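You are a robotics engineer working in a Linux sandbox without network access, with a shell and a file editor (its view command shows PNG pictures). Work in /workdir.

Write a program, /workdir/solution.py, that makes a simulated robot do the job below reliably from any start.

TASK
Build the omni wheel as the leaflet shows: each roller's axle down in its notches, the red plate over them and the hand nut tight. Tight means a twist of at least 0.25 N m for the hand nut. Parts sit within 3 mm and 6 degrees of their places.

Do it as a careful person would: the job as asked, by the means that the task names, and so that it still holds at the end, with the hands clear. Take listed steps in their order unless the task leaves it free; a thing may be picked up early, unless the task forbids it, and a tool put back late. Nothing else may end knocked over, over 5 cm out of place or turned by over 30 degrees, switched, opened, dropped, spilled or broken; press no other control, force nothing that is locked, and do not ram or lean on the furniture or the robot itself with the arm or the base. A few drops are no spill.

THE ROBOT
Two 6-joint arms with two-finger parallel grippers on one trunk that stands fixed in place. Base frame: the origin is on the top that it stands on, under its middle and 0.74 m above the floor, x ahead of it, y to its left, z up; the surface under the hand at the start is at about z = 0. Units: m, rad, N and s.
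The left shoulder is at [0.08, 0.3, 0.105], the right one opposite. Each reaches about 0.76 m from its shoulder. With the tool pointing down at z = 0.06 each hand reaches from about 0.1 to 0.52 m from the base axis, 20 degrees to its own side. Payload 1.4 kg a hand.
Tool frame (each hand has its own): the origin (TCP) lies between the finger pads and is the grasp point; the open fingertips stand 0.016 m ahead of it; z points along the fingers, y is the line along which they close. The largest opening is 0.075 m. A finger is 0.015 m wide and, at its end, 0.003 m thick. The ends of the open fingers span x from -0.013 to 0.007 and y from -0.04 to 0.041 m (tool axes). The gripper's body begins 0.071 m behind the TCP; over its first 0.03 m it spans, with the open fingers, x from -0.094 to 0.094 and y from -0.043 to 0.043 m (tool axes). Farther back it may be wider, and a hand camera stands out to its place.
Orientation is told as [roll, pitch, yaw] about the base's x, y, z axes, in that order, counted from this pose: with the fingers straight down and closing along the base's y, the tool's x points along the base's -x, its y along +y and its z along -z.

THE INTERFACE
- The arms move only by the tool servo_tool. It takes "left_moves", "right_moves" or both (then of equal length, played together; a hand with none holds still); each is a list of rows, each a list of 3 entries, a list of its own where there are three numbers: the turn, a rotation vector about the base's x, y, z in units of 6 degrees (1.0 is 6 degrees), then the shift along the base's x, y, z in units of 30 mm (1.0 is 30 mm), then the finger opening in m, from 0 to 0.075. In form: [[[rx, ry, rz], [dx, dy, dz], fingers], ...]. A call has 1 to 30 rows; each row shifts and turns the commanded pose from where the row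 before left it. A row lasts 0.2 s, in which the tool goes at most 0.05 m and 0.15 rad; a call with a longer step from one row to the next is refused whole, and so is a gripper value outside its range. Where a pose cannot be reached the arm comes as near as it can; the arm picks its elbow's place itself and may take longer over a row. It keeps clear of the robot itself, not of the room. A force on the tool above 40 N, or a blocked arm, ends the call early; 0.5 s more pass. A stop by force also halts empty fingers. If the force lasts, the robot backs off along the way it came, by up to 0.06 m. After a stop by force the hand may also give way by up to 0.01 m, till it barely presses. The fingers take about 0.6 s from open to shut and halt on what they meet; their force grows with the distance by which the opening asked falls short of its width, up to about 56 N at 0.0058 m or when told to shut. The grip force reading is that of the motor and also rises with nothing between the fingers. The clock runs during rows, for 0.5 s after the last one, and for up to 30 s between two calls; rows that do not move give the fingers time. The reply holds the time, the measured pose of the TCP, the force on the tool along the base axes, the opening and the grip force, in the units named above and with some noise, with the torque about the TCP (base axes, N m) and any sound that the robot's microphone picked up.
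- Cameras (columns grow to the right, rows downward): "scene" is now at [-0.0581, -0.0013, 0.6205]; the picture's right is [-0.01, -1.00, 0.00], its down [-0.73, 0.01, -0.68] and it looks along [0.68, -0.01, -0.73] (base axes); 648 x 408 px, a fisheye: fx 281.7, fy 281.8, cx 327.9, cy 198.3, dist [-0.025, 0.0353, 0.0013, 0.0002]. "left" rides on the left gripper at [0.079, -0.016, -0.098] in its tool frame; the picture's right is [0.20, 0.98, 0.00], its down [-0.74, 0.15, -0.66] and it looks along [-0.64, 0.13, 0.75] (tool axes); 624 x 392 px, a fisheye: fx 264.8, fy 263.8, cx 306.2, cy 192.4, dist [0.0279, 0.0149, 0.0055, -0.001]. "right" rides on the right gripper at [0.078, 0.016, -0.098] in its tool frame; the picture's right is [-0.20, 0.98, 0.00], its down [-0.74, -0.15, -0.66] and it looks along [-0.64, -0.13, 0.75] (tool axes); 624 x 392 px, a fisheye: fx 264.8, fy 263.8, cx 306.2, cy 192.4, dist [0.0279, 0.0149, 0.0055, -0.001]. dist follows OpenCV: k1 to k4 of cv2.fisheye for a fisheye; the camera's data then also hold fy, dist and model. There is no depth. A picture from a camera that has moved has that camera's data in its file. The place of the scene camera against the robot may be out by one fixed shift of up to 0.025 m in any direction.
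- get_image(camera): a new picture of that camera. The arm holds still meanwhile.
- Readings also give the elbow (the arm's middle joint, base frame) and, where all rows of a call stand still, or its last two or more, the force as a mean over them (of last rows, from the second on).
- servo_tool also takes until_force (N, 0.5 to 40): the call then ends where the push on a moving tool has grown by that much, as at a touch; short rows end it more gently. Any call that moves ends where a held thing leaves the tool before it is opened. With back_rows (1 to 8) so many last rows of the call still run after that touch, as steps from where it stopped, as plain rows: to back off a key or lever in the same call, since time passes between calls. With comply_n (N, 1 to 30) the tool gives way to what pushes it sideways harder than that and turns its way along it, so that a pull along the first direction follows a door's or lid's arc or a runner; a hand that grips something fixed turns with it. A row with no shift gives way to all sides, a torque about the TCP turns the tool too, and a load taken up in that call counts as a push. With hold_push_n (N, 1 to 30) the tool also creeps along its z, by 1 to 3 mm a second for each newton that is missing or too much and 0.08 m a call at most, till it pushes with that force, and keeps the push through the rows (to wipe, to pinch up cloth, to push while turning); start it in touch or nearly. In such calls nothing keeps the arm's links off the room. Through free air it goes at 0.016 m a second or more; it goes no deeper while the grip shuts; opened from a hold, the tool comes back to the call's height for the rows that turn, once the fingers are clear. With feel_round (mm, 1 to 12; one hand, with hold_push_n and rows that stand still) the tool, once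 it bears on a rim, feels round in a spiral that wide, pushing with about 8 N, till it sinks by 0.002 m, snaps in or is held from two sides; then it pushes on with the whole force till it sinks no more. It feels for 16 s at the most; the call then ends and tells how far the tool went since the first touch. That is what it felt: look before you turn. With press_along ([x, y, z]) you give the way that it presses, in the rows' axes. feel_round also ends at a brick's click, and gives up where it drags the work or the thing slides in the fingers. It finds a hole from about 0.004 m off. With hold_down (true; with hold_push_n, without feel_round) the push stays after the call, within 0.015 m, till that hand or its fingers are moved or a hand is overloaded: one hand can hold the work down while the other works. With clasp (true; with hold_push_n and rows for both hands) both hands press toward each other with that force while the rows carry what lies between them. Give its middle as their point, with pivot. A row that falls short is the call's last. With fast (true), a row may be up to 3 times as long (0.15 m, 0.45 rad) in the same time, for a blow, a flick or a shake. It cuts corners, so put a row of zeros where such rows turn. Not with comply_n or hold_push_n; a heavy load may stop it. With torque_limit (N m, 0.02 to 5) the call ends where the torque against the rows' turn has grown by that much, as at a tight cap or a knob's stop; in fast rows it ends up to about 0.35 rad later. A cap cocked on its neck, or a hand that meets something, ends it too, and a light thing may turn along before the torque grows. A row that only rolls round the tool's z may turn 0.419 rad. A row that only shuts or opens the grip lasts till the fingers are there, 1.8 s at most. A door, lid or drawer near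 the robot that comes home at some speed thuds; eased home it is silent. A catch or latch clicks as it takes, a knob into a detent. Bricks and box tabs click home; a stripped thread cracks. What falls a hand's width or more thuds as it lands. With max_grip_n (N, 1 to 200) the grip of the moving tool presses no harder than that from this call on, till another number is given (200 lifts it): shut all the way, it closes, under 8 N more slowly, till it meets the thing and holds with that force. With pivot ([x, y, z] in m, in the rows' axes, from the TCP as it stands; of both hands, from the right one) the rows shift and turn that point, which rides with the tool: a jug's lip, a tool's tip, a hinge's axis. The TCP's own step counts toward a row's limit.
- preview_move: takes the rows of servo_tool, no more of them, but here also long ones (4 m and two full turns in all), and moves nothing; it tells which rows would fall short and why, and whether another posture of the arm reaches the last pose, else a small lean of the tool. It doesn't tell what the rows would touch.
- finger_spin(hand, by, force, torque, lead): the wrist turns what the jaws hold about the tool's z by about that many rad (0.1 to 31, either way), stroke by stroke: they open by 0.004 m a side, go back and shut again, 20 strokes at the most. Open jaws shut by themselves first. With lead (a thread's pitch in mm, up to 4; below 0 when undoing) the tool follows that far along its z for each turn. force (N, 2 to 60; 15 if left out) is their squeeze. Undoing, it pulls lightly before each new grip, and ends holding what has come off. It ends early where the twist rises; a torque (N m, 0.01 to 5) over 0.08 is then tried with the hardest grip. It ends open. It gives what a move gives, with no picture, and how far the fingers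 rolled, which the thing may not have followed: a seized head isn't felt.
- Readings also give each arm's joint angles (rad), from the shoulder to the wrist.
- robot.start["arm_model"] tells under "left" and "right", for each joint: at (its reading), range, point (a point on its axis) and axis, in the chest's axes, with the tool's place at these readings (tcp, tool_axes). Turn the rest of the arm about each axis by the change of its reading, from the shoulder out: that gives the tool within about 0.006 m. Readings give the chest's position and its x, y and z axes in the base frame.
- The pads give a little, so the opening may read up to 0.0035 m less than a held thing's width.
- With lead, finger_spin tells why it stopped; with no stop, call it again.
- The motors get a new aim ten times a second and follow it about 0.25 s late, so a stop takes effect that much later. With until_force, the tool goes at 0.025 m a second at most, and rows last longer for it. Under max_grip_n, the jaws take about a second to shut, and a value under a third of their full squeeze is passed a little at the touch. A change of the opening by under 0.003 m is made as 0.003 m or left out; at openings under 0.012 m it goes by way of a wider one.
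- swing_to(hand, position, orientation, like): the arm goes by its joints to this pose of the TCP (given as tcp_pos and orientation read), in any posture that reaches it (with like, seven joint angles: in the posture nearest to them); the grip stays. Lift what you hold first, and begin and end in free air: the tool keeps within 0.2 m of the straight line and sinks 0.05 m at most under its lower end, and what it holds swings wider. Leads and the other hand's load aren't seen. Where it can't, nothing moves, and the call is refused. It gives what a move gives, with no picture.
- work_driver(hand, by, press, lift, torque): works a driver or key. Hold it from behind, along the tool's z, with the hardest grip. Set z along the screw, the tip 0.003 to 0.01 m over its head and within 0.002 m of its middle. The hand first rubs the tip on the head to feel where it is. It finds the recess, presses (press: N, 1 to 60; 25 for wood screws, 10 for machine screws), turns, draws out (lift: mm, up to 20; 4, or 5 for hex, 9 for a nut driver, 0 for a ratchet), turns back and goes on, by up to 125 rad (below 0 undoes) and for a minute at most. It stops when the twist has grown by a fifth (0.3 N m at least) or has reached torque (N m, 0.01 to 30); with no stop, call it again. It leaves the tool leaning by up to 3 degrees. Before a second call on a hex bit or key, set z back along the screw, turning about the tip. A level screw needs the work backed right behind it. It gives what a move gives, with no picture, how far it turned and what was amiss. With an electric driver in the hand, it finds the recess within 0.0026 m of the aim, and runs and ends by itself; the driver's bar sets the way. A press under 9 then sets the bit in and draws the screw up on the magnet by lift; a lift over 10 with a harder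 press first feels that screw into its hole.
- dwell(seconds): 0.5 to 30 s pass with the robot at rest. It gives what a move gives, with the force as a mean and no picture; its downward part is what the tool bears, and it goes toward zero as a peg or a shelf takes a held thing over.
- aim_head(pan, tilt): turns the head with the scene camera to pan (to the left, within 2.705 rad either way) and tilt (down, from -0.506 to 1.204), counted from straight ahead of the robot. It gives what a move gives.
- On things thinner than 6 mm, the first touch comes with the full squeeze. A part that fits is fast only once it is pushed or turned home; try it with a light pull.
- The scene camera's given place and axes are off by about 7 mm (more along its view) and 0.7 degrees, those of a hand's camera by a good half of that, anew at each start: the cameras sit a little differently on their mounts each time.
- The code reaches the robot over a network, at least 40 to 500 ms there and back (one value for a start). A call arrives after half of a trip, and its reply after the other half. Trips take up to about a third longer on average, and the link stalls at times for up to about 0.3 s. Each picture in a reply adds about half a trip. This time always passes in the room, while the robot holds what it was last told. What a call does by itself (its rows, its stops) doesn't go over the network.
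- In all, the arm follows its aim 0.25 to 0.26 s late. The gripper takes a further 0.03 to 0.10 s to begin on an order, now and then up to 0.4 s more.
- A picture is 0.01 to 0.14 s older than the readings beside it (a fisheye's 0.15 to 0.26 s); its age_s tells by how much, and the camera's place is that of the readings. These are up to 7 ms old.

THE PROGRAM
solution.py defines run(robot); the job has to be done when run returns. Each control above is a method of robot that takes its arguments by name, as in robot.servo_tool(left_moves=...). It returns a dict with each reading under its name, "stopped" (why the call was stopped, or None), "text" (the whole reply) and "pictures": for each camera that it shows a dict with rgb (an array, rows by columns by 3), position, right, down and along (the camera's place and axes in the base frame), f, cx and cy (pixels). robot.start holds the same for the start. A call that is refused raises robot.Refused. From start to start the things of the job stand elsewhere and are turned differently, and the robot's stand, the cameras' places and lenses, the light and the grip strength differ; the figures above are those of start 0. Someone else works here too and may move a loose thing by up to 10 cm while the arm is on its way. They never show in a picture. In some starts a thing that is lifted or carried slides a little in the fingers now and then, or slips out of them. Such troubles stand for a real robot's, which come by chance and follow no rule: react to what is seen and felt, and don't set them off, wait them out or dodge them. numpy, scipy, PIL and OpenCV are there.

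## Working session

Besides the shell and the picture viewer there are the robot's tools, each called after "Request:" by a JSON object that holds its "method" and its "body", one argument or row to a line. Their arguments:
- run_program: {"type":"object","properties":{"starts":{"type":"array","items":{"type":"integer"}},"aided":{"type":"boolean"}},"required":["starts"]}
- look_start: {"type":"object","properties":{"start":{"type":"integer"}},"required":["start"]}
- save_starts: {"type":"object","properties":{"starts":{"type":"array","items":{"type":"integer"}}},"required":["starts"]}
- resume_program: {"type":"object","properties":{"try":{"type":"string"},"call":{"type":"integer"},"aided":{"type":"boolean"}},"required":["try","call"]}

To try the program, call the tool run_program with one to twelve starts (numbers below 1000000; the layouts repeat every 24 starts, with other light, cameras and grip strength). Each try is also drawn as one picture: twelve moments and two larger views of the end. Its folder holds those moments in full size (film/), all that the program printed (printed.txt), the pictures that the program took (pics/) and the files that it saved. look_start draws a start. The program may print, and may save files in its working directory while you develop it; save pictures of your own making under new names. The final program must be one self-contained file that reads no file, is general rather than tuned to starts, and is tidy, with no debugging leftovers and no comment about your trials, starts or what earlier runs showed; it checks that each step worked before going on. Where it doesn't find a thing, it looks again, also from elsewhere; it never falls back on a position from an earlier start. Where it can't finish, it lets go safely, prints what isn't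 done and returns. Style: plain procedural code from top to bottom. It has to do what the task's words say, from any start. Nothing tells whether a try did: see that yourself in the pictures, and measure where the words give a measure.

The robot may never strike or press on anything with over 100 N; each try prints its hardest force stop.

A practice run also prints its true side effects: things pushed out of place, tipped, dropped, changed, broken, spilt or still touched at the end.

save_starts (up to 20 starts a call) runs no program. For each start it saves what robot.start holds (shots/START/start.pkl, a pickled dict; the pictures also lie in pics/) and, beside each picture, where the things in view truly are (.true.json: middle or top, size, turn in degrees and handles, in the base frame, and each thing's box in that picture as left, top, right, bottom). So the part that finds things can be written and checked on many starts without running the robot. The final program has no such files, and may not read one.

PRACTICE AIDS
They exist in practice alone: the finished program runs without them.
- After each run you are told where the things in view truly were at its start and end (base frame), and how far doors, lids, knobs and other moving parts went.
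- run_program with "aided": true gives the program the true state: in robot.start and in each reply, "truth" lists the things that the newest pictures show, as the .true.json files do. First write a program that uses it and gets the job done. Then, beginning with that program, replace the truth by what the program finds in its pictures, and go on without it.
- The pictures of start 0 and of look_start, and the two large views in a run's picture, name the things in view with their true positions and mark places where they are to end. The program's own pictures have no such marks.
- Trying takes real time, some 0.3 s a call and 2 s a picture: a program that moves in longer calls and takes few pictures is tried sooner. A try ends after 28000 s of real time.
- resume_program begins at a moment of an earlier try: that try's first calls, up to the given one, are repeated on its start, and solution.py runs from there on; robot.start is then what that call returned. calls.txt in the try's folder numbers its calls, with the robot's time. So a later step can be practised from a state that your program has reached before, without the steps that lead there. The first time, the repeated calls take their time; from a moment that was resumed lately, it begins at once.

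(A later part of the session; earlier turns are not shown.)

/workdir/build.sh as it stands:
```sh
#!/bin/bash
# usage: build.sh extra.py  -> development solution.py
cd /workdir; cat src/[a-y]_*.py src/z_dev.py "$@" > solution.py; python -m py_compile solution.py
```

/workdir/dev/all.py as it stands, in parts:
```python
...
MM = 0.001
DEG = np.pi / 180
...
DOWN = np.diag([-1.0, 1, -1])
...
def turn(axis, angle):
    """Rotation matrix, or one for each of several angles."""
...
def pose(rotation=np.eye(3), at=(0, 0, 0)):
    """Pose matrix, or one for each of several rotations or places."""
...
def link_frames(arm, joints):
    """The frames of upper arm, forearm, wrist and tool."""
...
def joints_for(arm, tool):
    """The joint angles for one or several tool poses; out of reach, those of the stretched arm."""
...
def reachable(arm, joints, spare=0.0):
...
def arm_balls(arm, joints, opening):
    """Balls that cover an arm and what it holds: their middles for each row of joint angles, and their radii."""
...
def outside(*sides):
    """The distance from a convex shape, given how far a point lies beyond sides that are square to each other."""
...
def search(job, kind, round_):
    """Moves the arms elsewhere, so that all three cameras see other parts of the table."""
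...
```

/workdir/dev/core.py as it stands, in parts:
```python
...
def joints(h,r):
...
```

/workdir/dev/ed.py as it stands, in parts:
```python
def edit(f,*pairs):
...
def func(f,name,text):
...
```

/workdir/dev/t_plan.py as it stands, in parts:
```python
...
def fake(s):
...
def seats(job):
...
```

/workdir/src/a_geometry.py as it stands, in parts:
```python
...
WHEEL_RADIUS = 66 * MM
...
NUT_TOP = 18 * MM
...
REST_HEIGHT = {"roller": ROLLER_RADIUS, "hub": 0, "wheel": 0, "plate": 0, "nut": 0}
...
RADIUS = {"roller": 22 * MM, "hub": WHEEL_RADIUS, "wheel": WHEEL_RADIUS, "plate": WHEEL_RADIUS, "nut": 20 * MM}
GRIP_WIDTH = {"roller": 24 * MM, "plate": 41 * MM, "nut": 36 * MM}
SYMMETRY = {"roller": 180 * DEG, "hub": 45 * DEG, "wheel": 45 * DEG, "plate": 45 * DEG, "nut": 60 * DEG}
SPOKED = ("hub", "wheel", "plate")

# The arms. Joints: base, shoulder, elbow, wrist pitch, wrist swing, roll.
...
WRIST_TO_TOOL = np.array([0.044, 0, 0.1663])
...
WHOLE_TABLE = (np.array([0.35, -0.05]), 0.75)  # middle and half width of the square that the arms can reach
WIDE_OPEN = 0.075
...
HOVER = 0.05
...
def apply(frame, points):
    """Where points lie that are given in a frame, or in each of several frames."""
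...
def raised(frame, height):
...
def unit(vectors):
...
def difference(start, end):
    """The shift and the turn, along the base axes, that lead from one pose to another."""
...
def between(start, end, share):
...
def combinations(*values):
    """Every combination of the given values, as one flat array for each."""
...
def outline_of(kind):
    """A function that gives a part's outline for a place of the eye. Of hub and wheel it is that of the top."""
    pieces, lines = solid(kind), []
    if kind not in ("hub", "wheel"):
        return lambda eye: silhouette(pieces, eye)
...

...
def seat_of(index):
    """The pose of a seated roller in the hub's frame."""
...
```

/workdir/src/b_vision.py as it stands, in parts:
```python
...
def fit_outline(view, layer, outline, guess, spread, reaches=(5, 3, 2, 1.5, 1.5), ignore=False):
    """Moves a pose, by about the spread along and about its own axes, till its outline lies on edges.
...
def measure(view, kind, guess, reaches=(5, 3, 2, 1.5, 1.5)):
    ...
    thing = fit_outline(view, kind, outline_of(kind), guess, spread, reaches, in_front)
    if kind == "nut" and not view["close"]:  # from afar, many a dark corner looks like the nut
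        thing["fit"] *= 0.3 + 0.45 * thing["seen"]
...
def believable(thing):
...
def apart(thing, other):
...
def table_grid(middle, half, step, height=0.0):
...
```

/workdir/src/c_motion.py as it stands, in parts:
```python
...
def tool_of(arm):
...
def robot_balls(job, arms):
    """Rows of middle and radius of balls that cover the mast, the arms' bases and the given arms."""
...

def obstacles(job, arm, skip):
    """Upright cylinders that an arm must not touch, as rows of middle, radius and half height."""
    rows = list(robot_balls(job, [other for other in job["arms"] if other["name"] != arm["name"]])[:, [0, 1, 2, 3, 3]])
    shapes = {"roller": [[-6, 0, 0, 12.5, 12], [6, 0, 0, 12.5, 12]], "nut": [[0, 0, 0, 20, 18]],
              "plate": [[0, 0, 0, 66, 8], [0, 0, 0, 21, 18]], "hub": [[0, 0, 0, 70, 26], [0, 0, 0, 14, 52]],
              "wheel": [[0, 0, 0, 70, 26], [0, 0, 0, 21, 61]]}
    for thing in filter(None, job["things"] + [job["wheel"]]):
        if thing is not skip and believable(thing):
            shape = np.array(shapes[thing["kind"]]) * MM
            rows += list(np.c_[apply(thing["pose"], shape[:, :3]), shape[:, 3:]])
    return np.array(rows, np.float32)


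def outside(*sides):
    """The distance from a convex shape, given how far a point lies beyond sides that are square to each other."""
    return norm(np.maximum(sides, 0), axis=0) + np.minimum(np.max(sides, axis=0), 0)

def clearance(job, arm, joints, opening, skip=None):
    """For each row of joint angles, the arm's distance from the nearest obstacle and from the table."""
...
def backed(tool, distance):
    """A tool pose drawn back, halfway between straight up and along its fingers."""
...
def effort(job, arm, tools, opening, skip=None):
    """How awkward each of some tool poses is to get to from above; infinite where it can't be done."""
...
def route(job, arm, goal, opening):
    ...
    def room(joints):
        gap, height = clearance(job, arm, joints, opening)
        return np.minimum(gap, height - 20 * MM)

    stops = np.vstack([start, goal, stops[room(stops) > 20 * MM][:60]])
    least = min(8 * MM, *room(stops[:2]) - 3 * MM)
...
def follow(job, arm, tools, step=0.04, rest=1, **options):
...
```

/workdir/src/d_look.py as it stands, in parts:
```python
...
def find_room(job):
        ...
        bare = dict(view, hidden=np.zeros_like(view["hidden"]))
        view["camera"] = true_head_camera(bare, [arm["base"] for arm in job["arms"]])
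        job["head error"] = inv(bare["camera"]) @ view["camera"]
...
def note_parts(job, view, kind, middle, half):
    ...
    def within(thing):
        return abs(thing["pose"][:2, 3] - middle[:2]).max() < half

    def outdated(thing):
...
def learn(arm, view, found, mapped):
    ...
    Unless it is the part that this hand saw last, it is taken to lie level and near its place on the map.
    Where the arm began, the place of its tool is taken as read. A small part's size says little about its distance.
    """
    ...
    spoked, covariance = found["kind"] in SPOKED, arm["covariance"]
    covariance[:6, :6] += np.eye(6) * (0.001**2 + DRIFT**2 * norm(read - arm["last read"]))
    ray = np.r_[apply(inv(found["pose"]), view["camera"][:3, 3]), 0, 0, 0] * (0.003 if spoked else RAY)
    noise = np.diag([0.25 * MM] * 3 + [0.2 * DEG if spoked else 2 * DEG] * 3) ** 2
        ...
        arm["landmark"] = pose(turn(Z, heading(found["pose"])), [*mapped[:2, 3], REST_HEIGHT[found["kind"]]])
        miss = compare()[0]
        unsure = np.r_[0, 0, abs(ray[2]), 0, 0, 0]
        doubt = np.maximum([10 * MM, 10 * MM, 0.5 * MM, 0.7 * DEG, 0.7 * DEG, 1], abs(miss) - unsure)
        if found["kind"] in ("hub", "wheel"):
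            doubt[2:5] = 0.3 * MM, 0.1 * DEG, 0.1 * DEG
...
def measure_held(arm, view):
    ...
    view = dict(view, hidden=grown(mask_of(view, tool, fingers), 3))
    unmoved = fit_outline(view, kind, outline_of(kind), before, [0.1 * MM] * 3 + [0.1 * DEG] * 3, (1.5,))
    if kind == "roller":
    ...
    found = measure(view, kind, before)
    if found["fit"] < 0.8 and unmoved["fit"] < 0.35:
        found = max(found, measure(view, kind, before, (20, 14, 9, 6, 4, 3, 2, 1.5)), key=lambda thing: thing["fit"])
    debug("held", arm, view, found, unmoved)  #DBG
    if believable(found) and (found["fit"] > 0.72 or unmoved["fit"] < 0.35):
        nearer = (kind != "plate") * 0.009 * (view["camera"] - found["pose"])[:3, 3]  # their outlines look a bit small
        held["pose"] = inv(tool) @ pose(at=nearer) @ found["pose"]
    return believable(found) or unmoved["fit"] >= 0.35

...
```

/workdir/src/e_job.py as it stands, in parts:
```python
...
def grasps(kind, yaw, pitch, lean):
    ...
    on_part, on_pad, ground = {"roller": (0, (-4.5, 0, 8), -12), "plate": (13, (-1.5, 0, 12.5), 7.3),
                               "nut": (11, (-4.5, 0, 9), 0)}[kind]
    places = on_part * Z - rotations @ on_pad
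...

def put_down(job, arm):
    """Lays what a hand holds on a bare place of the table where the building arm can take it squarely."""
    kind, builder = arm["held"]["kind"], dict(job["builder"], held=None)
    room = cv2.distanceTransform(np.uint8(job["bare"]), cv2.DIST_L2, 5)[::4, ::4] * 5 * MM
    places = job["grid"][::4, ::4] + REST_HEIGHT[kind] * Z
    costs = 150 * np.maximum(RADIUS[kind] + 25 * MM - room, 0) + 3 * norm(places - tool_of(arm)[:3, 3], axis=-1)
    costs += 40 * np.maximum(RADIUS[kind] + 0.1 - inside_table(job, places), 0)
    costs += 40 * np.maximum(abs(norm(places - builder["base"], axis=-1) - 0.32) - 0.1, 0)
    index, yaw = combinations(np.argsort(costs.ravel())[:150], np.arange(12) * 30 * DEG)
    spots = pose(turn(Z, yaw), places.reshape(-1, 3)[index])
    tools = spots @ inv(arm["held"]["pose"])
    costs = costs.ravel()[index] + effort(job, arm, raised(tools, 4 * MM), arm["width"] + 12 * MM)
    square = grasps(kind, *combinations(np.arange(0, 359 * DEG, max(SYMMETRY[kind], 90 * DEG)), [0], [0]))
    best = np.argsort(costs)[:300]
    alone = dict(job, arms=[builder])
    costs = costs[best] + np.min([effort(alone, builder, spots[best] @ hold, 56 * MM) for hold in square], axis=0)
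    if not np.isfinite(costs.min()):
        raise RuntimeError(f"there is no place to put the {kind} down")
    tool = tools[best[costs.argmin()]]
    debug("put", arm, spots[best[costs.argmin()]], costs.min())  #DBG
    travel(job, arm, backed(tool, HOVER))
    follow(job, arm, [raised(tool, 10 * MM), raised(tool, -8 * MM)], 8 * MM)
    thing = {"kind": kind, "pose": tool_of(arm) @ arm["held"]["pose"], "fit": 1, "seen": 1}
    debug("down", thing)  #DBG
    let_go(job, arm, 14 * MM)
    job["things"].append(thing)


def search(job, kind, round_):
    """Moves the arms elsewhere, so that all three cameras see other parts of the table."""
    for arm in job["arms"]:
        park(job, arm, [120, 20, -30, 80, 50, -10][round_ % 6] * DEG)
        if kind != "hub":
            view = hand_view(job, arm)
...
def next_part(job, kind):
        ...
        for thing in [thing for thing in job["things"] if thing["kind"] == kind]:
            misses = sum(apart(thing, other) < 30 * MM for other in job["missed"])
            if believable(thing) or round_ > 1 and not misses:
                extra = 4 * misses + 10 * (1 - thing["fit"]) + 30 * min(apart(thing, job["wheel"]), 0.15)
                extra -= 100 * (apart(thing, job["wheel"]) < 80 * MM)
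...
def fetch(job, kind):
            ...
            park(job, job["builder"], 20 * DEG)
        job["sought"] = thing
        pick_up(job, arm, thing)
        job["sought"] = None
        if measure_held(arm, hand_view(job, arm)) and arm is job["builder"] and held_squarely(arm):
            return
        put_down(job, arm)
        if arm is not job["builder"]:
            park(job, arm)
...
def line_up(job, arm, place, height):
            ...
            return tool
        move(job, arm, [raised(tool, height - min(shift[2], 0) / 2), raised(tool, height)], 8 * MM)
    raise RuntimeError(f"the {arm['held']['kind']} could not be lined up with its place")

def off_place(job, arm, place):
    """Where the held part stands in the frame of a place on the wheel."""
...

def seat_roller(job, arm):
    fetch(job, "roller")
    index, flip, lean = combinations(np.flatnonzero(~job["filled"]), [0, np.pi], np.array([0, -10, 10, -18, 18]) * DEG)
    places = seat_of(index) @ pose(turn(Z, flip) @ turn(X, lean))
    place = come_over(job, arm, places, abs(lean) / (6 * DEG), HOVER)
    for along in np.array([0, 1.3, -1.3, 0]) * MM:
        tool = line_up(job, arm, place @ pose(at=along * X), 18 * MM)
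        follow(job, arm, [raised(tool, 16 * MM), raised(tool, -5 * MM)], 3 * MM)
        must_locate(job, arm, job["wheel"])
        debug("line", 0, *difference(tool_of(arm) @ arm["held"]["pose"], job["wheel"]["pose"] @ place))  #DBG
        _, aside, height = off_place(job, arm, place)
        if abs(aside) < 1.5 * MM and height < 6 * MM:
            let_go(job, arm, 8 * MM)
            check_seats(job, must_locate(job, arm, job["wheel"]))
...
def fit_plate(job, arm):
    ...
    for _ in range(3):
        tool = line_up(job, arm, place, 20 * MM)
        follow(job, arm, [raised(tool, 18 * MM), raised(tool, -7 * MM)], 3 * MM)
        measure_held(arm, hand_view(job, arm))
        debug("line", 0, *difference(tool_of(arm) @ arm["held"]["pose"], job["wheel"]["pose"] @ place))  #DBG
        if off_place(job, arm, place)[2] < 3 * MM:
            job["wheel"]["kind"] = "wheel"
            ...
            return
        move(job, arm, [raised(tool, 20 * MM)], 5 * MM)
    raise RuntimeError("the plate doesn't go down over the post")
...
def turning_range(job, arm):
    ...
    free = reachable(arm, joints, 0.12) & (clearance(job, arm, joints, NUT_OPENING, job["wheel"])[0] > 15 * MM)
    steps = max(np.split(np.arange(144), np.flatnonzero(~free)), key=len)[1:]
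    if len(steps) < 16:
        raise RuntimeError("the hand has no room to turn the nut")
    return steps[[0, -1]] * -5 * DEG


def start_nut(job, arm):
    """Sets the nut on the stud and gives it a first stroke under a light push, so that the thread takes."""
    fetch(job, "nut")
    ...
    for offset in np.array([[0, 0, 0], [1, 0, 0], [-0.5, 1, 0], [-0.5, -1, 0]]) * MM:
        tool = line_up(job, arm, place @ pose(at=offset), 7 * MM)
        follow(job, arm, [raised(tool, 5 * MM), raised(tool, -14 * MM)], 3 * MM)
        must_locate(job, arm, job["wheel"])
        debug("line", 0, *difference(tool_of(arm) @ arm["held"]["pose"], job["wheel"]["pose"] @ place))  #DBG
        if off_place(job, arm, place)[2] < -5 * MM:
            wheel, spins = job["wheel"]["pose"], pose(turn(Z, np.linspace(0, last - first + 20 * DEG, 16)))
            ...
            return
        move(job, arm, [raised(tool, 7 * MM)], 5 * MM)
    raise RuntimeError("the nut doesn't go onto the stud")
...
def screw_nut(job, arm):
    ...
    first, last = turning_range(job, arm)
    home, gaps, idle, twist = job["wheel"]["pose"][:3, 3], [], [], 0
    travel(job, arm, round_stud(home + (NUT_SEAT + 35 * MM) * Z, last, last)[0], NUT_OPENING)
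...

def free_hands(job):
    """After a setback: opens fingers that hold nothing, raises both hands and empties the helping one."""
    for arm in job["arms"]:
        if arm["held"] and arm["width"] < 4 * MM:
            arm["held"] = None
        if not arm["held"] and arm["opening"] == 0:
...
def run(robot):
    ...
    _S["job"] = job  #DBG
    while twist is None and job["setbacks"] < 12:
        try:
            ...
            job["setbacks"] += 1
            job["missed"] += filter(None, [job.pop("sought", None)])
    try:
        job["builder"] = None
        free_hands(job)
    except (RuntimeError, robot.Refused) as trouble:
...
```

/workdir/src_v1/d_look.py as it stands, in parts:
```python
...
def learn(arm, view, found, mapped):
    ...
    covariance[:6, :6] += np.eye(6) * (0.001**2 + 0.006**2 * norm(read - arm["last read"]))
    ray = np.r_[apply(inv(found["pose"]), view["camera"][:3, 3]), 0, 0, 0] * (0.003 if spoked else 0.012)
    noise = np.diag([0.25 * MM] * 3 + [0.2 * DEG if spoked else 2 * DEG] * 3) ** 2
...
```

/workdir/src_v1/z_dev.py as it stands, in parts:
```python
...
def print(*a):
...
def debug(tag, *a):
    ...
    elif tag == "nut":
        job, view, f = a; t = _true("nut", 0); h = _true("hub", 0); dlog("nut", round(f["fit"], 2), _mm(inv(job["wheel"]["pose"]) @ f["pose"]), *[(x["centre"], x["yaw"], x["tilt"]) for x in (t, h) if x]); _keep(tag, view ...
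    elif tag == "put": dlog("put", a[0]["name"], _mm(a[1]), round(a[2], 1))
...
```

Request:
{"method": "resume_program", "body": {
  "try": "019_start0",
  "call": 56
}}

```text
start 0: the program ran to its end; ended at 99 s after 3 calls; force stops 0; side effects: none; picture: runs/020_start0/film.png
truly, at the start (base frame, m): omni wheel hub middle [0.162, -0.098, 0.026], turned 165.0 degrees; rubber roller middle [0.183, 0.206, 0.012], turned -128.0 degrees; rubber roller middle [0.078, 0.095, 0.012], turned -33.0 degrees; rubber roller middle [0.367, 0.214, 0.012], turned -145.0 degrees; rubber roller middle [0.152, 0.048, 0.012], turned 82.0 degrees; rubber roller middle [0.164, -0.229, 0.012], turned 134.0 degrees; rubber roller middle [0.28, -0.181, 0.012], turned 175.0 degrees; rubber roller middle [0.313, -0.348, 0.014], turned 168.0 degrees; rubber roller middle [0.318, -0.07, 0.012], turned 114.0 degrees; clamp plate middle [0.224, -0.514, 0.009], turned -101.0 degrees; hand nut middle [0.349, 0.025, 0.009], turned -76.0 degrees; roller rack middle [0.391, -0.314, 0.004], turned -92.0 degrees; roller rack middle [0.254, 0.115, 0.004], turned -90.0 degrees; leaflet middle [0.552, -0.008, 0.133], turned -87.0 degrees
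truly, at the end (base frame, m): omni wheel hub middle [0.162, -0.098, 0.026], turned 165.0 degrees; rubber roller middle [0.183, 0.206, 0.012], turned -128.0 degrees; rubber roller middle [0.078, 0.095, 0.012], turned -33.0 degrees; rubber roller middle [0.367, 0.214, 0.012], turned -145.0 degrees; rubber roller middle [0.152, 0.048, 0.012], turned 82.0 degrees; rubber roller middle [0.164, -0.229, 0.012], turned 134.0 degrees; rubber roller middle [0.28, -0.181, 0.012], turned 175.0 degrees; rubber roller middle [0.313, -0.348, 0.014], turned 168.0 degrees; rubber roller middle [0.176, -0.042, 0.014], turned 165.0 degrees; clamp plate middle [0.224, -0.514, 0.009], turned -101.0 degrees; hand nut middle [0.349, 0.025, 0.009], turned -76.0 degrees; roller rack middle [0.254, 0.115, 0.004], turned -90.0 degrees; roller rack middle [0.391, -0.314, 0.004], turned -92.0 degrees; leaflet middle [0.552, -0.008, 0.133], turned -87.0 degrees
[1.923, -0.59, 0.0, 2.512, 1.164, 2.058, -1.655] [-0.021, 0.488, -2.723] [0.1212, -0.1293, 0.0968]
right hand would fall short: row 1 (row 1: the arm would meet the robot's body; short by 0.0 m and 0.14 rad; no clear posture reaches the last pose from here; it does with the tool turned by [-0.192, -0.122, -0.122] rad about the base axes)
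every row is in reach
right hand would fall short: row 1 (row 1: the arm would meet the robot's body; short by 0.0 m and 0.419 rad; no clear posture reaches the last pose from here; it does with the tool turned by [-0.297, -0.349, -0.244] rad about the base axes)
```

```bash
cd /workdir; python - <<'E'
import json,glob,collections
c=collections.Counter()
for s in range(24):
    for f in glob.glob(f'shots/{s}/pics/*scene*.true.json'):
        d=json.load(open(f));d=d if isinstance(d,list) else d.get('things',d)
        for t in d:
            z=(t.get('centre') or t.get('middle'))[2]
            if 'rack' not in t['name'] and 'leaf' not in t['name']: c[t['name'],z]+=1
print(c)
E
cat > dev/x1.py <<'E'
def run(robot):
    s=robot.start;b=np.array([.06,-.3,0]);arm={'base':b,'side':-1,'held':None,'errors':np.zeros(6)}
    T0=pose(Rotation.from_euler('xyz',s['right_orientation']).as_matrix()@DOWN,s['right_tcp_pos']);q0=joints_for(arm,T0)
    rng=np.random.default_rng(1);out=[]
    while len(out)<500:
        T=pose(turn(Z,rng.uniform(0,7))@turn(Y,rng.uniform(-.6,.6)*rng.integers(2))@DOWN,[rng.uniform(-.1,.2),rng.uniform(-.35,.1),rng.uniform(.015,.14)])
        q=joints_for(arm,T)
        if not reachable(arm,q,.06): continue
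        m,r=arm_balls(arm,q,.075)
        gm=np.min(norm(m[:,:2],axis=1)-r)-.04;gb=np.min(outside(norm(m[7:,:2]-b[:2],axis=1)-.05,m[7:,2]-.15)-r[7:])
        if not -.01<min(gm,gb+.02)<.07: continue
        P=link_frames(arm,np.linspace(q0,q,10))[-1]
        rows=[[(sp/(6*DEG)).tolist(),(sh/.03).tolist(),.075] for sh,sp in map(difference,P,P[1:])]
        out.append((q,robot.preview_move(right_moves=rows)['text']))
    _pk.dump(out,open('prev.pkl','wb'))
E
./build.sh dev/x1.py
```

```text
Counter({('rubber roller', 0.012): 185, ('omni wheel hub', 0.026): 24, ('clamp plate', 0.009): 24, ('hand nut', 0.009): 24, ('rubber roller', 0.017): 6, ('rubber roller', 0.014): 1})
```

Request:
{"method": "resume_program", "body": {
  "try": "019_start0",
  "call": 51
}}

```text
start 0: the program ran to its end; ended at 113 s after 500 calls; force stops 0; side effects: none; picture: runs/021_start0/film.png
truly, at the start (base frame, m): omni wheel hub middle [0.162, -0.098, 0.026], turned 165.0 degrees; rubber roller middle [0.183, 0.206, 0.012], turned -128.0 degrees; rubber roller middle [0.078, 0.095, 0.012], turned -33.0 degrees; rubber roller middle [0.367, 0.214, 0.012], turned -145.0 degrees; rubber roller middle [0.152, 0.048, 0.012], turned 82.0 degrees; rubber roller middle [0.164, -0.229, 0.012], turned 134.0 degrees; rubber roller middle [0.28, -0.181, 0.012], turned 175.0 degrees; rubber roller middle [0.313, -0.348, 0.014], turned 168.0 degrees; rubber roller middle [0.318, -0.07, 0.012], turned 114.0 degrees; clamp plate middle [0.224, -0.514, 0.009], turned -101.0 degrees; hand nut middle [0.349, 0.025, 0.009], turned -76.0 degrees; roller rack middle [0.391, -0.314, 0.004], turned -92.0 degrees; roller rack middle [0.254, 0.115, 0.004], turned -90.0 degrees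; leaflet middle [0.552, -0.008, 0.133], turned -87.0 degrees
truly, at the end (base frame, m): omni wheel hub middle [0.162, -0.098, 0.026], turned 165.0 degrees; rubber roller middle [0.183, 0.206, 0.012], turned -128.0 degrees; rubber roller middle [0.078, 0.095, 0.012], turned -33.0 degrees; rubber roller middle [0.367, 0.214, 0.012], turned -145.0 degrees; rubber roller middle [0.152, 0.048, 0.012], turned 82.0 degrees; rubber roller middle [0.164, -0.229, 0.012], turned 134.0 degrees; rubber roller middle [0.28, -0.181, 0.012], turned 175.0 degrees; rubber roller middle [0.313, -0.348, 0.014], turned 168.0 degrees; rubber roller middle [0.176, -0.042, 0.014], turned 165.0 degrees; clamp plate middle [0.224, -0.514, 0.009], turned -101.0 degrees; hand nut middle [0.349, 0.025, 0.009], turned -76.0 degrees; roller rack middle [0.254, 0.115, 0.004], turned -90.0 degrees; roller rack middle [0.391, -0.314, 0.004], turned -92.0 degrees; leaflet middle [0.552, -0.008, 0.133], turned -87.0 degrees
```

```bash
cd /workdir/dev; cat > t1.py <<'E'
from load import *
import re,collections
from scipy.optimize import differential_evolution as de
O=pickle.load(open('../runs/021_start0/prev.pkl','rb'));b=np.array([.06,-.3,0]);arm={'base':b,'side':-1,'held':None,'errors':np.zeros(6)}
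def lastbad(t):
    m=re.search(r'fall short: rows? ([\d, to-]+)',t);return bool(m) and re.findall(r'\d+',m[1])[-1]=='9'
print(collections.Counter((lastbad(t),re.sub(r'[\d.,\-]+','',t.split('(')[1].split(';')[0]) if '(' in t else t) for q,t in O))
Q=np.array([q for q,t in O]);bad=np.array([lastbad(t) for q,t in O]);ok=np.array(['every row' in t for q,t in O])
m,r=arm_balls(arm,Q,.075)
rows=np.array([[0, 0, 0.025, 0.06]] + [[0.02 - 0.26 * z, 0, z, 0.035] for z in np.arange(0.1, 0.5, 0.04)])
G=np.min([outside(norm(m[...,:2]-c[:2],axis=-1)-c[3],abs(m[...,2]-c[2])-c[3]) for c in rows],0)-r
GB=(outside(norm(m[...,:2]-b[:2],axis=-1)-.055,m[...,2]-.155)-r)[:,7:]
g=np.minimum(G.min(1),GB.min(1))
print('bad',np.sort(g[bad])[::-1][:40]/MM,bad.sum());print('ok',np.sort(g[~bad])[:30]/MM)
for i in np.flatnonzero(bad)[np.argsort(-g[bad])][:14]: print(Q[i]/DEG,G[i].argmin(),m[i,G[i].argmin()]/MM,G[i].min()/MM//1,GB[i].argmin()+7,GB[i].min()/MM//1)
E
python t1.py; cat t_plan.py | head -40
```

```text
Counter({(False, 'every row is in reach'): 307, (True, "row : the arm would meet the robot's body"): 192, (False, "row : the arm would meet the robot's body"): 1})
bad [49.1 47.9 42.9 36.5 35.9 35.8 34.9 33.1 32.1 32.1 31.8 31.2 30.  30.  29.1 28.8 27.4 27.1 26.2 24.3 23.7 21.8 21.2 21.2 21.1 19.9 17.2 16.8 16.7 15.3 14.8 14.2 13.  12.3 11.8 11.5 11.2 10.9 10.9
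 10.6] 192
ok [-20.1 -18.  -13.2 -12.5 -11.2 -10.6  -9.6  -9.3  -6.7  -5.5  -5.4  -5.   -2.7  -1.5  -0.1   0.    0.1   0.4   0.4   0.6   0.7   1.    1.7   2.    2.5   2.8   3.1   3.4   3.4   3.7]
[137.4  -0.1  21.4 -21.3  -0.   30. ] 6 [-138.4 -117.4  336. ] 49.0 40 92.0
[133.3  -8.6  42.4 -33.8  -0.  -54. ] 8 [-130.2  -98.1  213.5] 47.0 27 87.0
[ 61.6  -7.   47.9 -27.7  11.7 -40.9] 17 [  71.2 -105.4   80. ] 53.0 27 42.0
[131.3  -4.4  37.2 -32.8  -0.  -34.9] 8 [-137.   -76.1  220.1] 36.0 40 90.0
[ 89.9 -24.5  54.2 -29.7  -0.   92.2] 8 [ 60.2 -86.9 209.8] 41.0 18 35.0
[139.5  -8.9  21.2 -12.3  -0.   77.7] 40 [ -2.8 -84.  237.9] 35.0 17 111.0
[132.1  -9.1  33.9 -24.8  -0.   46.1] 8 [-131.8  -87.9  251.3] 34.0 40 78.0
[135.6  -0.2  20.5 -20.3  -0.   63. ] 40 [ -4.3 -85.2 206.1] 33.0 17 141.0
[133.    7.7  25.8 -33.6  -0.   50.9] 6 [-139.6  -85.8  281.2] 32.0 40 143.0
[129.1 -13.9  42.3 -28.4  -0.  -43.3] 8 [-104.4  -97.8  231.5] 32.0 27 72.0
[ 84.9 -22.4  53.4 -31.   -0.  -61.6] 18 [ 51.3 -97.5  84. ] 36.0 27 31.0
[ 56.5 -21.   56.  -35.   -0.  -55.1] 40 [  18.2 -153.3  125.9] 82.0 27 31.0
[129.5 -16.3  32.6 -16.3  -0.   96.7] 8 [-103.9 -101.1  281.2] 30.0 18 81.0
[ 71.7 -23.2  52.3 -29.1  -0.  -58.1] 17 [  63.7 -110.3   90.5] 53.0 27 30.0
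from load import *
import os,builtins
LY=pickle.load(open('layouts.pkl','rb'));B=[np.array([.06,.3,0]),np.array([.06,-.3,0])]
if not os.path.exists('leaf.pkl'):
    LF={}
    for s in range(24):
        c=pickle.load(open(f'../shots/{s}/start.pkl','rb'))['pictures']['scene'];v=prepare(c,stated_camera(c));v['camera']=true_head_camera(v,B)
        L=find_leaflet(v);v['hidden']=leaflet_mask(v,L);LF[s]=(L,find_table(v,L))
    pickle.dump(LF,open('leaf.pkl','wb'))
LF=pickle.load(open('leaf.pkl','rb'))
def fake(s):
    job=begin(None);job['leaflet'],job['edges']=LF[s]
    for a in job['arms']: a.update(read=pose(turn(Z,70*DEG*a['side']),a['base'])@pose(DOWN,(.25,0,.1)),width=.075)
    for t in LY[s]:
        k=t['name'].split()[-1]
        if k in RADIUS:
            th=dict(kind=k,pose=pose(turn(Z,t['yaw']*DEG),[*t['centre'][:2],t['centre'][2] if k=='roller' else 0]),fit=1,seen=1)
            if k=='hub': job['wheel']=th
            else: job['things'].append(th)
    job['builder']=job['arms'][1];return job
def seats(job):
    arm=job['builder'];hold=grasps('roller',*np.zeros((3,1)))[0];arm['held']=dict(kind='roller',pose=inv(hold))
    index, flip, lean = combinations(np.arange(8), [0, np.pi], np.array([0, -10, 10, -18, 18]) * DEG)
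    tools=job['wheel']['pose']@seat_of(index) @ pose(turn(Z, flip) @ turn(X, lean))@hold
    c=(abs(lean)/(6*DEG)+effort(dict(job,things=[]),arm,tools,.03,job['wheel'])).reshape(8,-1).min(1);arm['held']=None;return c
def nutrange(job):
    arm=job['builder'];tools=raised(job['wheel']['pose'],.035)@grasps('nut',*combinations(np.arange(72)*5*DEG,[0],[0]))
    j=joints_for(arm,tools);ok=reachable(arm,j,.15)&(clearance(dict(job,things=[]),arm,j,.054,job['wheel'])[0]>.015)
    return 5*max(len(x) for x in ''.join('01'[int(o)] for o in np.r_[ok,ok]).split('0'))
if __name__=='__main__':
  rng=np.random.default_rng(0)
  for s in range(24):
    job=fake(s);c=seats(job);n=nutrange(job)
    g=[(t['kind'][0],[choose_grasp(job,a,t)[0] for a in job['arms']]) for t in job['things']]
    P=job['wheel']['pose'];M=[]
    for a in np.arange(12)*30*DEG:
        job['wheel']['pose']=pose(at=turn(Z,a)@X*.09)@P
        ac,bk,_=apply(inv(job['leaflet']),job['wheel']['pose'][:3,3])
        if abs(ac)<.27 and bk>-.07: continue
        M.append((seats(job).max(),nutrange(job)))
```

```bash
cd /workdir/dev; sed -i '/^print(/d; /^for i in/d' t1.py; cat >> t1.py <<'E'
def gap(p):
    x,y,z=np.moveaxis(m,-1,0)
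    g1=outside(np.hypot(x-p[0]-p[1]*z,y)-p[2],z-.6)
    g2=outside(np.hypot(x-p[3],y)-p[4],z-p[5])
    g3=outside(np.hypot(x-.06,y+.3)-p[6],z-p[7]);g3[:,:7]=1
    return (np.minimum(np.minimum(g1,g2),g3)-r).min(1)
def loss(p):
    g=gap(p);return np.sum(np.maximum(g[bad]+.003,0))*4+np.sum(np.maximum(.003-g[~bad],0))
p=de(loss,[(-.08,.05),(-.5,.1),(.02,.1),(-.05,.05),(.03,.12),(0,.2),(.04,.11),(.05,.25)],seed=0,maxiter=150).x;g=gap(p)
print(p*1000);print('bad',np.sort(g[bad])[::-1][:20]/MM,bad.sum());print('ok',np.sort(g[~bad])[:30]/MM)
E
python t1.py
```

```text
[ -76.6 -294.8   72.1    9.3   30.4  117.6   83.6  150.7]
bad [17.7 16.9 16.7 15.8 14.4 10.8  8.   7.4  3.2  2.7  1.4  0.6  0.3  0.1 -1.2 -2.7 -3.  -3.  -4.9 -6.8] 192
ok [-26.5 -25.2 -24.6 -24.1 -21.2 -20.7 -20.5 -19.9 -19.7 -19.2 -18.6 -17.7 -17.6 -16.4 -16.  -15.9 -15.9 -15.4 -14.8 -14.7 -14.6 -14.5 -14.2 -14.1 -14.1 -13.9 -13.6 -12.5 -11.5 -11.4]
```

```bash
cd /workdir/dev; cat > e1.py <<'E'
from ed import *
edit('a_geometry.py',
'GRIP_WIDTH = {"roller": 24 * MM, "plate": 41 * MM, "nut": 36 * MM}','GRIP_WIDTH = {"roller": 24 * MM, "hub": 8 * MM, "wheel": 8 * MM, "plate": 41 * MM, "nut": 36 * MM}',
'SPOKED = ("hub", "wheel", "plate")','SPOKED = ("hub", "wheel", "plate")\nSTUDDED = ("hub", "wheel")',
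'if kind not in ("hub", "wheel"):','if kind not in STUDDED:')
edit('b_vision.py',
'''    if kind == "nut" and not view["close"]:  # from''','''    if view["close"] and kind not in SPOKED:  # in shadow, their own colour fades before their edge
        sharper = fit_outline(view, "rgb", outline_of(kind), thing["pose"], spread, (2.5, 2, 2))
        thing = dict(sharper, fit=min(sharper["fit"], thing["fit"] + 0.15))
    if kind == "nut" and not view["close"]:  # from''')
edit('d_look.py',
'DRIFT**2','0.007**2','else RAY)','else 0.012)',
''' A small part's size says little about its distance.''','',
'''        miss = compare()[0]
        unsure = np.r_[0, 0, abs(ray[2]), 0, 0, 0]
        doubt = np.maximum([10 * MM, 10 * MM, 0.5 * MM, 0.7 * DEG, 0.7 * DEG, 1], abs(miss) - unsure)
        if found["kind"] in ("hub", "wheel"):''','''        miss = np.maximum(compare()[0], [-1, -1, 0, -1, -1, -1])
        doubt = np.maximum([10 * MM, 10 * MM, 0.7 * MM, 0.7 * DEG, 0.7 * DEG, 1], 0.7 * abs(miss))
        if found["kind"] in STUDDED:''',
'''        nearer = (kind != "plate") * 0.009 * (view["camera"] - found["pose"])[:3, 3]  # their outlines look a bit small
        held["pose"] = inv(tool) @ pose(at=nearer) @ found["pose"]''','''        shift = found["pose"][:3, 3] - before[:3, 3]
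        slid = norm(np.cross(shift, unit(before[:3, 3] - view["camera"][:3, 3]))) > 0.5 * MM or unmoved["fit"] < 0.6
        held["looks"] = 1 if slid else held["looks"] + 1
        held["pose"] = inv(tool) @ between(before, found["pose"], 1 / min(held["looks"], 3))''',
'''unmoved = fit_outline(view, kind, outline_of(kind), before,''','''unmoved = fit_outline(view, "rgb", outline_of(kind), before,''',
'''    if found["fit"] < 0.8 and unmoved["fit"] < 0.35:''','''    if found["fit"] < 0.8 and unmoved["fit"] < 0.6:''',
'''(found["fit"] > 0.72 or unmoved["fit"] < 0.35)''','''(found["fit"] > 0.72 or unmoved["fit"] < 0.6)''',
'''unmoved["fit"] >= 0.35''','''unmoved["fit"] >= 0.6''',
'''        return abs(thing["pose"][:2, 3] - middle[:2]).max() < half
''','''        on_wheel = job["wheel"] and apart(thing, job["wheel"]) < WHEEL_RADIUS + 4 * MM
        return abs(thing["pose"][:2, 3] - middle[:2]).max() < half and (view["close"] or not on_wheel)
''',
'''[arm["base"] for arm in job["arms"]])''','''[arm["stated"]["base"] for arm in job["arms"]])''')
func('c_motion.py','obstacles','''
def obstacles(job, arm, skip):
    """Upright cylinders that an arm must not touch, as rows of middle, radius and half height."""
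    rows = list(robot_balls(job, [other for other in job["arms"] if other["name"] != arm["name"]])[:, [0, 1, 2, 3, 3]])
    rows += [[-0.13, 0, 0, 0.07, 0.6], [*arm["stated"]["base"], 0.075, 0.15]]
    shapes = {"roller": [[-6, 0, 0, 12.5, 12], [6, 0, 0, 12.5, 12]], "nut": [[0, 0, 0, 20, 18]],
              "plate": [[0, 0, 0, 66, 8], [0, 0, 0, 21, 18]], "hub": [[0, 0, 0, 70, 26], [0, 0, 0, 14, 52]],
              "wheel": [[0, 0, 0, 70, 26], [0, 0, 0, 21, 61]]}
    if skip and apart(skip, job["wheel"]) < 75 * MM:
        shapes["hub"][:1] = [[*seat_of(index)[:3, 3] / MM, 14, 12] for index in np.flatnonzero(job["filled"])]
    for thing in filter(None, job["things"] + [job["wheel"]]):
        if thing is not skip and believable(thing):
            shape = np.array(shapes[thing["kind"]]) * MM
            rows += list(np.c_[apply(thing["pose"], shape[:, :3]), shape[:, 3:]])
    return np.array(rows, np.float32)
''')
edit('c_motion.py','''        gap, height = clearance(job, arm, joints, opening)
        return np.minimum(gap, height - 20 * MM)''','''        gap, height = clearance(job, arm, joints, opening)
        x, y, _ = np.transpose(apply(link_frames(arm, joints)[-1], [-WRIST_TO_TOOL])[:, 0] - arm["base"])
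        ahead_of_base = x * np.cos(joints[:, 0]) + y * np.sin(joints[:, 0])
        return np.min([gap, height - 20 * MM, ahead_of_base - 50 * MM], axis=0)''')
edit('e_job.py','''"nut": (11, (-4.5, 0, 9), 0)}[kind]''','''"nut": (11, (-4.5, 0, 9), 0)}.get(kind, (45, (-2.5, 0, 9), 34.3))''')
func('e_job.py','choose_grasp','''
def inward(arm, thing):
    """The direction from a part toward the ring in which an arm works best."""
    out = (thing["pose"][:3, 3] - arm["base"]) * (1, 1, 0)
    return unit(out) * np.sign(0.3 - norm(out))


def rakes(job, arm, thing):
    """Costs and tool poses in a part's frame that set the shut fingertips on it, to draw it within reach."""
    pitch, roll = combinations(np.array([0, 20, 40, 50, 55, 60, 64, 68]) * DEG, np.arange(-105, 106, 15) * DEG)
    x, y, _ = thing["pose"][:3, 3] - arm["base"]
    rotations = turn(Z, np.arctan2(y, x)) @ turn(Y, -pitch) @ turn(Z, roll) @ DOWN
    top = thing["pose"][:3, 3] - 6 * MM * inward(arm, thing) + (10 * MM if thing["kind"] == "roller" else NUT_TOP) * Z
    tools = pose(rotations, top) @ pose(at=-16 * MM * Z)
    return 15 + 2 * pitch + effort(job, arm, tools, 0, thing), inv(thing["pose"]) @ tools


def choose_grasp(job, arm, thing):
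    """The cost of the best grasp, its pose in the part's frame, and the opening for it. A rake's opening is 0."""
    kind, choices = thing["kind"], []
    pitches = np.array([25, 10, 0, -10, -20, -30, -38, -45, -50]) * DEG
    leans = np.array([0, -10, 10] if kind == "roller" else [0]) * DEG
    yaw, pitch, lean = combinations(np.arange(24) * 15 * DEG, pitches, leans)
    askew = abs(np.sin(yaw)) if kind == "roller" else abs(np.sin(3 * yaw)) * (kind == "nut")
    holds = grasps(kind, yaw, pitch, lean)
    costs = abs(pitch) / (15 * DEG) + abs(lean) / (7 * DEG) + (askew > 0.1) * (3 + 2 * askew)
    costs += (1 + 2 * job["random"].random(len(costs))) * misses(job, thing)
    for group, opening in [(askew < 0.1, GRIP_WIDTH[kind] + 14 * MM), (askew > 0.1, 56 * MM)]:
        totals = costs[group] + effort(job, arm, thing["pose"] @ holds[group], opening, thing) if group.any() else []
        choices += [(total, hold, opening) for total, hold in zip(totals, holds[group])]
    if kind not in STUDDED and apart(thing, job["wheel"]) > 0.1:
        choices += [(total, hold, 0) for total, hold in zip(*rakes(job, arm, thing))]
    return min(choices, key=lambda choice: choice[0])


def misses(job, thing):
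    """How often taking a part from about this place has failed."""
    return sum(apart(thing, other) < 30 * MM for other in job["missed"])
''')
func('e_job.py','pick_up','''
def reach_for(job, arm, thing):
    """Comes over a part by sight and goes down to it."""
    for _ in range(6):
        cost, hold, opening = choose_grasp(job, arm, thing)
        if not np.isfinite(cost):
            raise RuntimeError(f"the {arm['name']} hand can't get at the {thing['kind']}")
        expected = thing["pose"]
        debug("grasp", arm, thing, cost, hold)  #DBG
        travel(job, arm, backed(expected @ hold, HOVER), opening)
        must_locate(job, arm, thing)
        shift, spin = difference(expected, thing["pose"])
        if norm(shift) < 5 * MM and norm(spin) < 6 * DEG:
            break
    move(job, arm, [backed(thing["pose"] @ hold, 22 * MM)], 10 * MM)
    expected = thing["pose"]
    if opening:
        must_locate(job, arm, thing)
    if norm(difference(expected, thing["pose"])[0]) > 5 * MM:
        raise RuntimeError(f"the {thing['kind']} has moved")
    move(job, arm, [backed(thing["pose"] @ hold, 15 * MM), thing["pose"] @ hold], 5 * MM)
    hand_view(job, arm)  #DBG


def pick_up(job, arm, thing):
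    """Takes a part and lifts it; one that can't be taken where it lies is only drawn nearer. Tells whether it is held."""
    job["missed"].append(dict(thing))
    reach_for(job, arm, thing)
    if arm["opening"] == 0:
        pressing, pull = raised(tool_of(arm), -14 * MM), pose(at=45 * MM * inward(arm, thing))
        follow(job, arm, [pressing, pull @ pressing], 4 * MM)
        hand_view(job, arm)  #DBG
        move(job, arm, [raised(pull @ pressing, 30 * MM), backed(pull @ pressing, 0.09)], 12 * MM)
        thing["pose"] = pull @ thing["pose"]
        locate(job, arm, thing)
        return False
    set_fingers(job, arm, 0)
    if not max(GRIP_WIDTH[thing["kind"]] - 6 * MM, 4 * MM) < arm["width"] < 46 * MM:
        raise RuntimeError(f"the fingers missed the {thing['kind']}")
    job["things"] = [other for other in job["things"] if other is not thing]
    arm["held"] = {"kind": thing["kind"], "pose": inv(tool_of(arm)) @ thing["pose"], "looks": 0}
    move(job, arm, [raised(tool_of(arm), 5 * MM), backed(tool_of(arm), HOVER)], 12 * MM)
    job["missed"].pop()
    return True
''')
func('e_job.py','put_down','''
def put_down(job, arm):
    """Lays what a hand holds on a bare place of the table where the building arm can get at it from all sides."""
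    kind, builder = arm["held"]["kind"], dict(job["builder"], held=None)
    room = cv2.distanceTransform(np.uint8(job["bare"]), cv2.DIST_L2, 5)[::4, ::4] * 5 * MM
    places = job["grid"][::4, ::4] + REST_HEIGHT[kind] * Z
    costs = 150 * np.maximum(RADIUS[kind] + 25 * MM - room, 0) + 3 * norm(places - tool_of(arm)[:3, 3], axis=-1)
    costs += 40 * np.maximum(RADIUS[kind] + 0.1 - inside_table(job, places), 0)
    costs += 40 * np.maximum(abs(norm(places - builder["base"], axis=-1) - 0.32) - 0.12 + RADIUS[kind], 0)
    index, yaw, tilt = combinations(np.argsort(costs.ravel())[:150], np.arange(12) * 30 * DEG, [0, 8 * DEG])
    spots = pose(turn(Z, yaw), places.reshape(-1, 3)[index])
    upward = arm["held"]["pose"][2, :3]
    less_slanted = pose(turn(unit(np.cross(Z, upward)), tilt), np.outer(tilt * RADIUS[kind], Z))
    tools = spots @ less_slanted @ inv(arm["held"]["pose"])
    costs = costs.ravel()[index] + 30 * tilt + effort(job, arm, raised(tools, 4 * MM), arm["width"] + 12 * MM)
    square = grasps(kind, *combinations(np.arange(0, 359 * DEG, SYMMETRY[kind]), [0], [0]))
    best = np.argsort(costs)[:300]
    efforts = [effort(dict(job, arms=[builder]), builder, spots[best] @ hold, 56 * MM) for hold in square]
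    costs = costs[best] + np.sort(np.minimum(efforts, 12), axis=0)[:len(square) // 2].mean(axis=0)
    if not np.isfinite(costs.min()):
        raise RuntimeError(f"there is no place to put the {kind} down")
    tool = tools[best[costs.argmin()]]
    debug("put", arm, spots[best[costs.argmin()]], costs.min())  #DBG
    travel(job, arm, backed(tool, HOVER))
    follow(job, arm, [raised(tool, 10 * MM), raised(tool, -8 * MM)], 8 * MM)
    thing = {"kind": kind, "pose": tool_of(arm) @ arm["held"]["pose"], "fit": 1, "seen": 1}
    debug("down", thing)  #DBG
    if kind in STUDDED:
        job["wheel"] = thing
    else:
        job["things"].append(thing)
    let_go(job, arm, 14 * MM)
''')
edit('e_job.py','''            misses = sum(apart(thing, other) < 30 * MM for other in job["missed"])
            if believable(thing) or round_ > 1 and not misses:
                extra = 4 * misses +''','''            if believable(thing) or round_ > 1 and not misses(job, thing):
                extra = 2 * misses(job, thing) +''',
'''        job["sought"] = thing
        pick_up(job, arm, thing)
        job["sought"] = None
        if measure_held(arm, hand_view(job, arm)) and arm is job["builder"] and held_squarely(arm):
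            return
        put_down(job, arm)
''','''        if pick_up(job, arm, thing):
            if measure_held(arm, hand_view(job, arm)) and arm is job["builder"] and held_squarely(arm):
                return
            put_down(job, arm)
''',
'''        move(job, arm, [raised(tool, height - min(shift[2], 0) / 2), raised(tool, height)], 8 * MM)''',
'''        move(job, arm, [raised(tool, height + max(-shift[2] / 2, 10 * MM)), raised(tool, height)], 8 * MM)''')
func('e_job.py','off_place','''
def lower_into(job, arm, place, offset, height, depth):
    """Lines the held part up over a place on the wheel, and lowers it till it bears. Gives where it stands off that place."""
    tool = line_up(job, arm, place @ pose(at=offset), height)
    follow(job, arm, [raised(tool, height - 2 * MM), raised(tool, -depth)], 3 * MM)
    if arm["held"]["kind"] == "plate":
        measure_held(arm, hand_view(job, arm))
    else:
        must_locate(job, arm, job["wheel"])
    debug("line", 0, *difference(tool_of(arm) @ arm["held"]["pose"], job["wheel"]["pose"] @ place))  #DBG
    return (inv(job["wheel"]["pose"] @ place) @ tool_of(arm) @ arm["held"]["pose"])[:3, 3]


def roller_places(index):
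    """The ways to hold a roller in some seats, and what their leaning costs."""
    index, flip, lean = combinations(index, [0, np.pi], np.array([0, -10, 10, -18, 18]) * DEG)
    return seat_of(index) @ pose(turn(Z, flip) @ turn(X, lean)), abs(lean) / (6 * DEG)
''')
func('e_job.py','seat_roller','''
def seat_roller(job, arm):
    fetch(job, "roller")
    place = come_over(job, arm, *roller_places(np.flatnonzero(~job["filled"])), HOVER)
    for along, allowed in np.array([[0, 2.2], [0, 2.2], [1.5, 3], [-1.5, 3], [0, 5]]) * MM:
        _, aside, height = lower_into(job, arm, place, along * X, 18 * MM, 6 * MM)
        if abs(aside) < 1.5 * MM and height < allowed:
            let_go(job, arm, 8 * MM)
            check_seats(job, must_locate(job, arm, job["wheel"]))
            return
        move(job, arm, [raised(tool_of(arm), 28 * MM - height)], 5 * MM)
    raise RuntimeError("the roller doesn't go down into its notches")
''')
edit('e_job.py','''        tool = line_up(job, arm, place, 20 * MM)
        follow(job, arm, [raised(tool, 18 * MM), raised(tool, -7 * MM)], 3 * MM)
        measure_held(arm, hand_view(job, arm))
        debug("line", 0, *difference(tool_of(arm) @ arm["held"]["pose"], job["wheel"]["pose"] @ place))  #DBG
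        if off_place(job, arm, place)[2] < 3 * MM:''','''        height = lower_into(job, arm, place, np.zeros(3), 20 * MM, 7 * MM)[2]
        if height < 3 * MM:''',
'''        move(job, arm, [raised(tool, 20 * MM)], 5 * MM)''','''        move(job, arm, [raised(tool_of(arm), 28 * MM - height)], 5 * MM)''',
'''        tool = line_up(job, arm, place @ pose(at=offset), 7 * MM)
        follow(job, arm, [raised(tool, 5 * MM), raised(tool, -14 * MM)], 3 * MM)
        must_locate(job, arm, job["wheel"])
        debug("line", 0, *difference(tool_of(arm) @ arm["held"]["pose"], job["wheel"]["pose"] @ place))  #DBG
        if off_place(job, arm, place)[2] < -5 * MM:''','''        height = lower_into(job, arm, place, offset, 7 * MM, 14 * MM)[2]
        if height < -5 * MM:''',
'''        move(job, arm, [raised(tool, 7 * MM)], 5 * MM)''','''        move(job, arm, [raised(tool_of(arm), 17 * MM - height)], 5 * MM)''')
func('e_job.py','begin','''
def new_arm(name, side):
    base = np.array([0.06, 0.3 * side, 0])
    return {"name": name, "side": side, "base": base, "stated": {"base": base}, "opening": WIDE_OPEN, "held": None,
            "errors": np.zeros(6), "covariance": np.diag([0.012] * 3 + [0.045] * 3 + [0] * 6) ** 2,
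            "landmark": pose(), "last read": np.zeros(6), "free moves": 1, "mount found": False}


def begin(robot):
    grid = table_grid(*WHOLE_TABLE, 5 * MM)
    return {"robot": robot, "arms": [new_arm("left", 1), new_arm("right", -1)], "random": np.random.default_rng(0),
            "wheel": None, "things": [], "missed": [], "setbacks": 0, "wheel moves": 0, "leaflet": None,
            "filled": np.zeros(8, bool), "grid": grid, "bare": np.zeros(grid.shape[:2], bool)}
''')
func('e_job.py','free_hands','''
def make_room(job, arm):
    """Carries the wheel to a better place if the hand can't work all round it where it stands."""
    cleared = dict(job, things=[thing for thing in job["things"] if thing["kind"] != "roller"])
    hold, worst = grasps("roller", *np.zeros((3, 1))), 0
    for index in np.flatnonzero(~job["filled"]):
        places, costs = roller_places(index)
        tools = job["wheel"]["pose"] @ places @ hold
        worst = max(worst, min(costs + effort(cleared, dict(arm, held=None), tools, 32 * MM, job["wheel"])))
    first, last = turning_range(job, dict(arm, held=None))
    debug("room", worst, (first - last) / DEG)  #DBG
    if (worst > 5 or first - last < 130 * DEG) and job["wheel moves"] < 3:
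        job["wheel moves"] += 1
        if arm["held"]:
            put_down(job, arm)
        pick_up(job, arm, job["wheel"])
        job["wheel"]["fit"] = 0
        put_down(job, arm)
        inspect_wheel(job, arm, 3)


def free_hands(job, keeping):
    """Opens fingers that hold nothing and raises both hands. Only the keeping arm may go on holding a loose part."""
    for arm in job["arms"]:
        if arm["held"] and arm["width"] < 4 * MM:
            arm["held"] = None
        if not arm["held"] and arm["opening"] == 0:
            set_fingers(job, arm, arm["width"] + 14 * MM)
        tool = tool_of(arm)
        ways = [raised(tool, min(20 * MM, 0.09 - tool[2, 3])), backed(tool, 0.11 - tool[2, 3])]
        if tool[2, 3] < 0.085:
            move(job, arm, [way for way in ways if reachable(arm, joints_for(arm, way))], 12 * MM)
        if arm["held"] and (arm is not keeping or arm["held"]["kind"] in STUDDED):
            put_down(job, arm)
''')
edit('e_job.py','''    free_hands(job)
    view = find_wheel(job, 2 if job["setbacks"] else 4)
    arm = job["builder"]
    if job["wheel"]["kind"] == "hub":
''','''    free_hands(job, job.get("builder"))
    view = find_wheel(job, 2 if job["setbacks"] else 4)
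    arm = job["builder"]
    if job["wheel"]["kind"] == "hub":
        make_room(job, arm)
''','''        start_nut(job, arm)
''','''        make_room(job, arm)
        start_nut(job, arm)
''','''            job["missed"] += filter(None, [job.pop("sought", None)])
''','','''        job["builder"] = None
        free_hands(job)''','''        free_hands(job, None)''','job["setbacks"] < 12','job["setbacks"] < 15',
'''    steps = max(np.split(np.arange(144), np.flatnonzero(~free)), key=len)[1:]
    if len(steps) < 16:
        raise RuntimeError("the hand has no room to turn the nut")
    return steps[[0, -1]] * -5 * DEG''','''    steps = max(np.split(np.arange(144), np.flatnonzero(~free)), key=len)
    return (steps[0] + 1) * -5 * DEG, steps[-1] * -5 * DEG''',
'''    home, gaps, idle, twist =''','''    if first - last < 75 * DEG:
        raise RuntimeError("the hand has no room to turn the nut")
    home, gaps, idle, twist =''')
edit('z_dev.py','t = _true("nut", 0); h = _true("hub", 0)','t = _true("nut", np.zeros(3)); h = _true("hub", np.zeros(3))')
E
python e1.py; cat > t_plan2.py <<'E'
from t_plan import *
for s in range(24):
    job=fake(s);c=seats(job);f,l=turning_range(job,job['builder'])
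    g=[(t['kind'][0],min(choose_grasp(job,a,t)[0] for a in job['arms']),min(norm(t['pose'][:2,3]-a['base'][:2]) for a in job['arms'])) for t in job['things']]
    print(s,round(c.max(),1),round((f-l)/DEG),*[f'{k}{c:.0f}@{r:.2f}' for k,c,r in g if c>4])
E
python t_plan2.py
```

```text
0 0.7 235
1 0.4 230
2 2.2 235
3 0.3 230 r8@0.65 r7@0.57
4 0.5 230
5 0.3 230 r17@0.72
6 0.5 230
7 0.4 230 n4@0.10
8 0.4 230
9 2.2 235
10 0.5 225
11 0.4 235 r5@0.36 p6@0.68
12 0.5 235
13 1.6 230
14 0.4 230 r6@0.12
15 0.5 225 r8@0.23
16 0.7 230
17 0.4 235 r12@0.69
18 0.4 230
19 0.5 225
20 0.6 225 r8@0.51
21 0.5 230
22 0.4 230
23 0.6 235 p4@0.68
```

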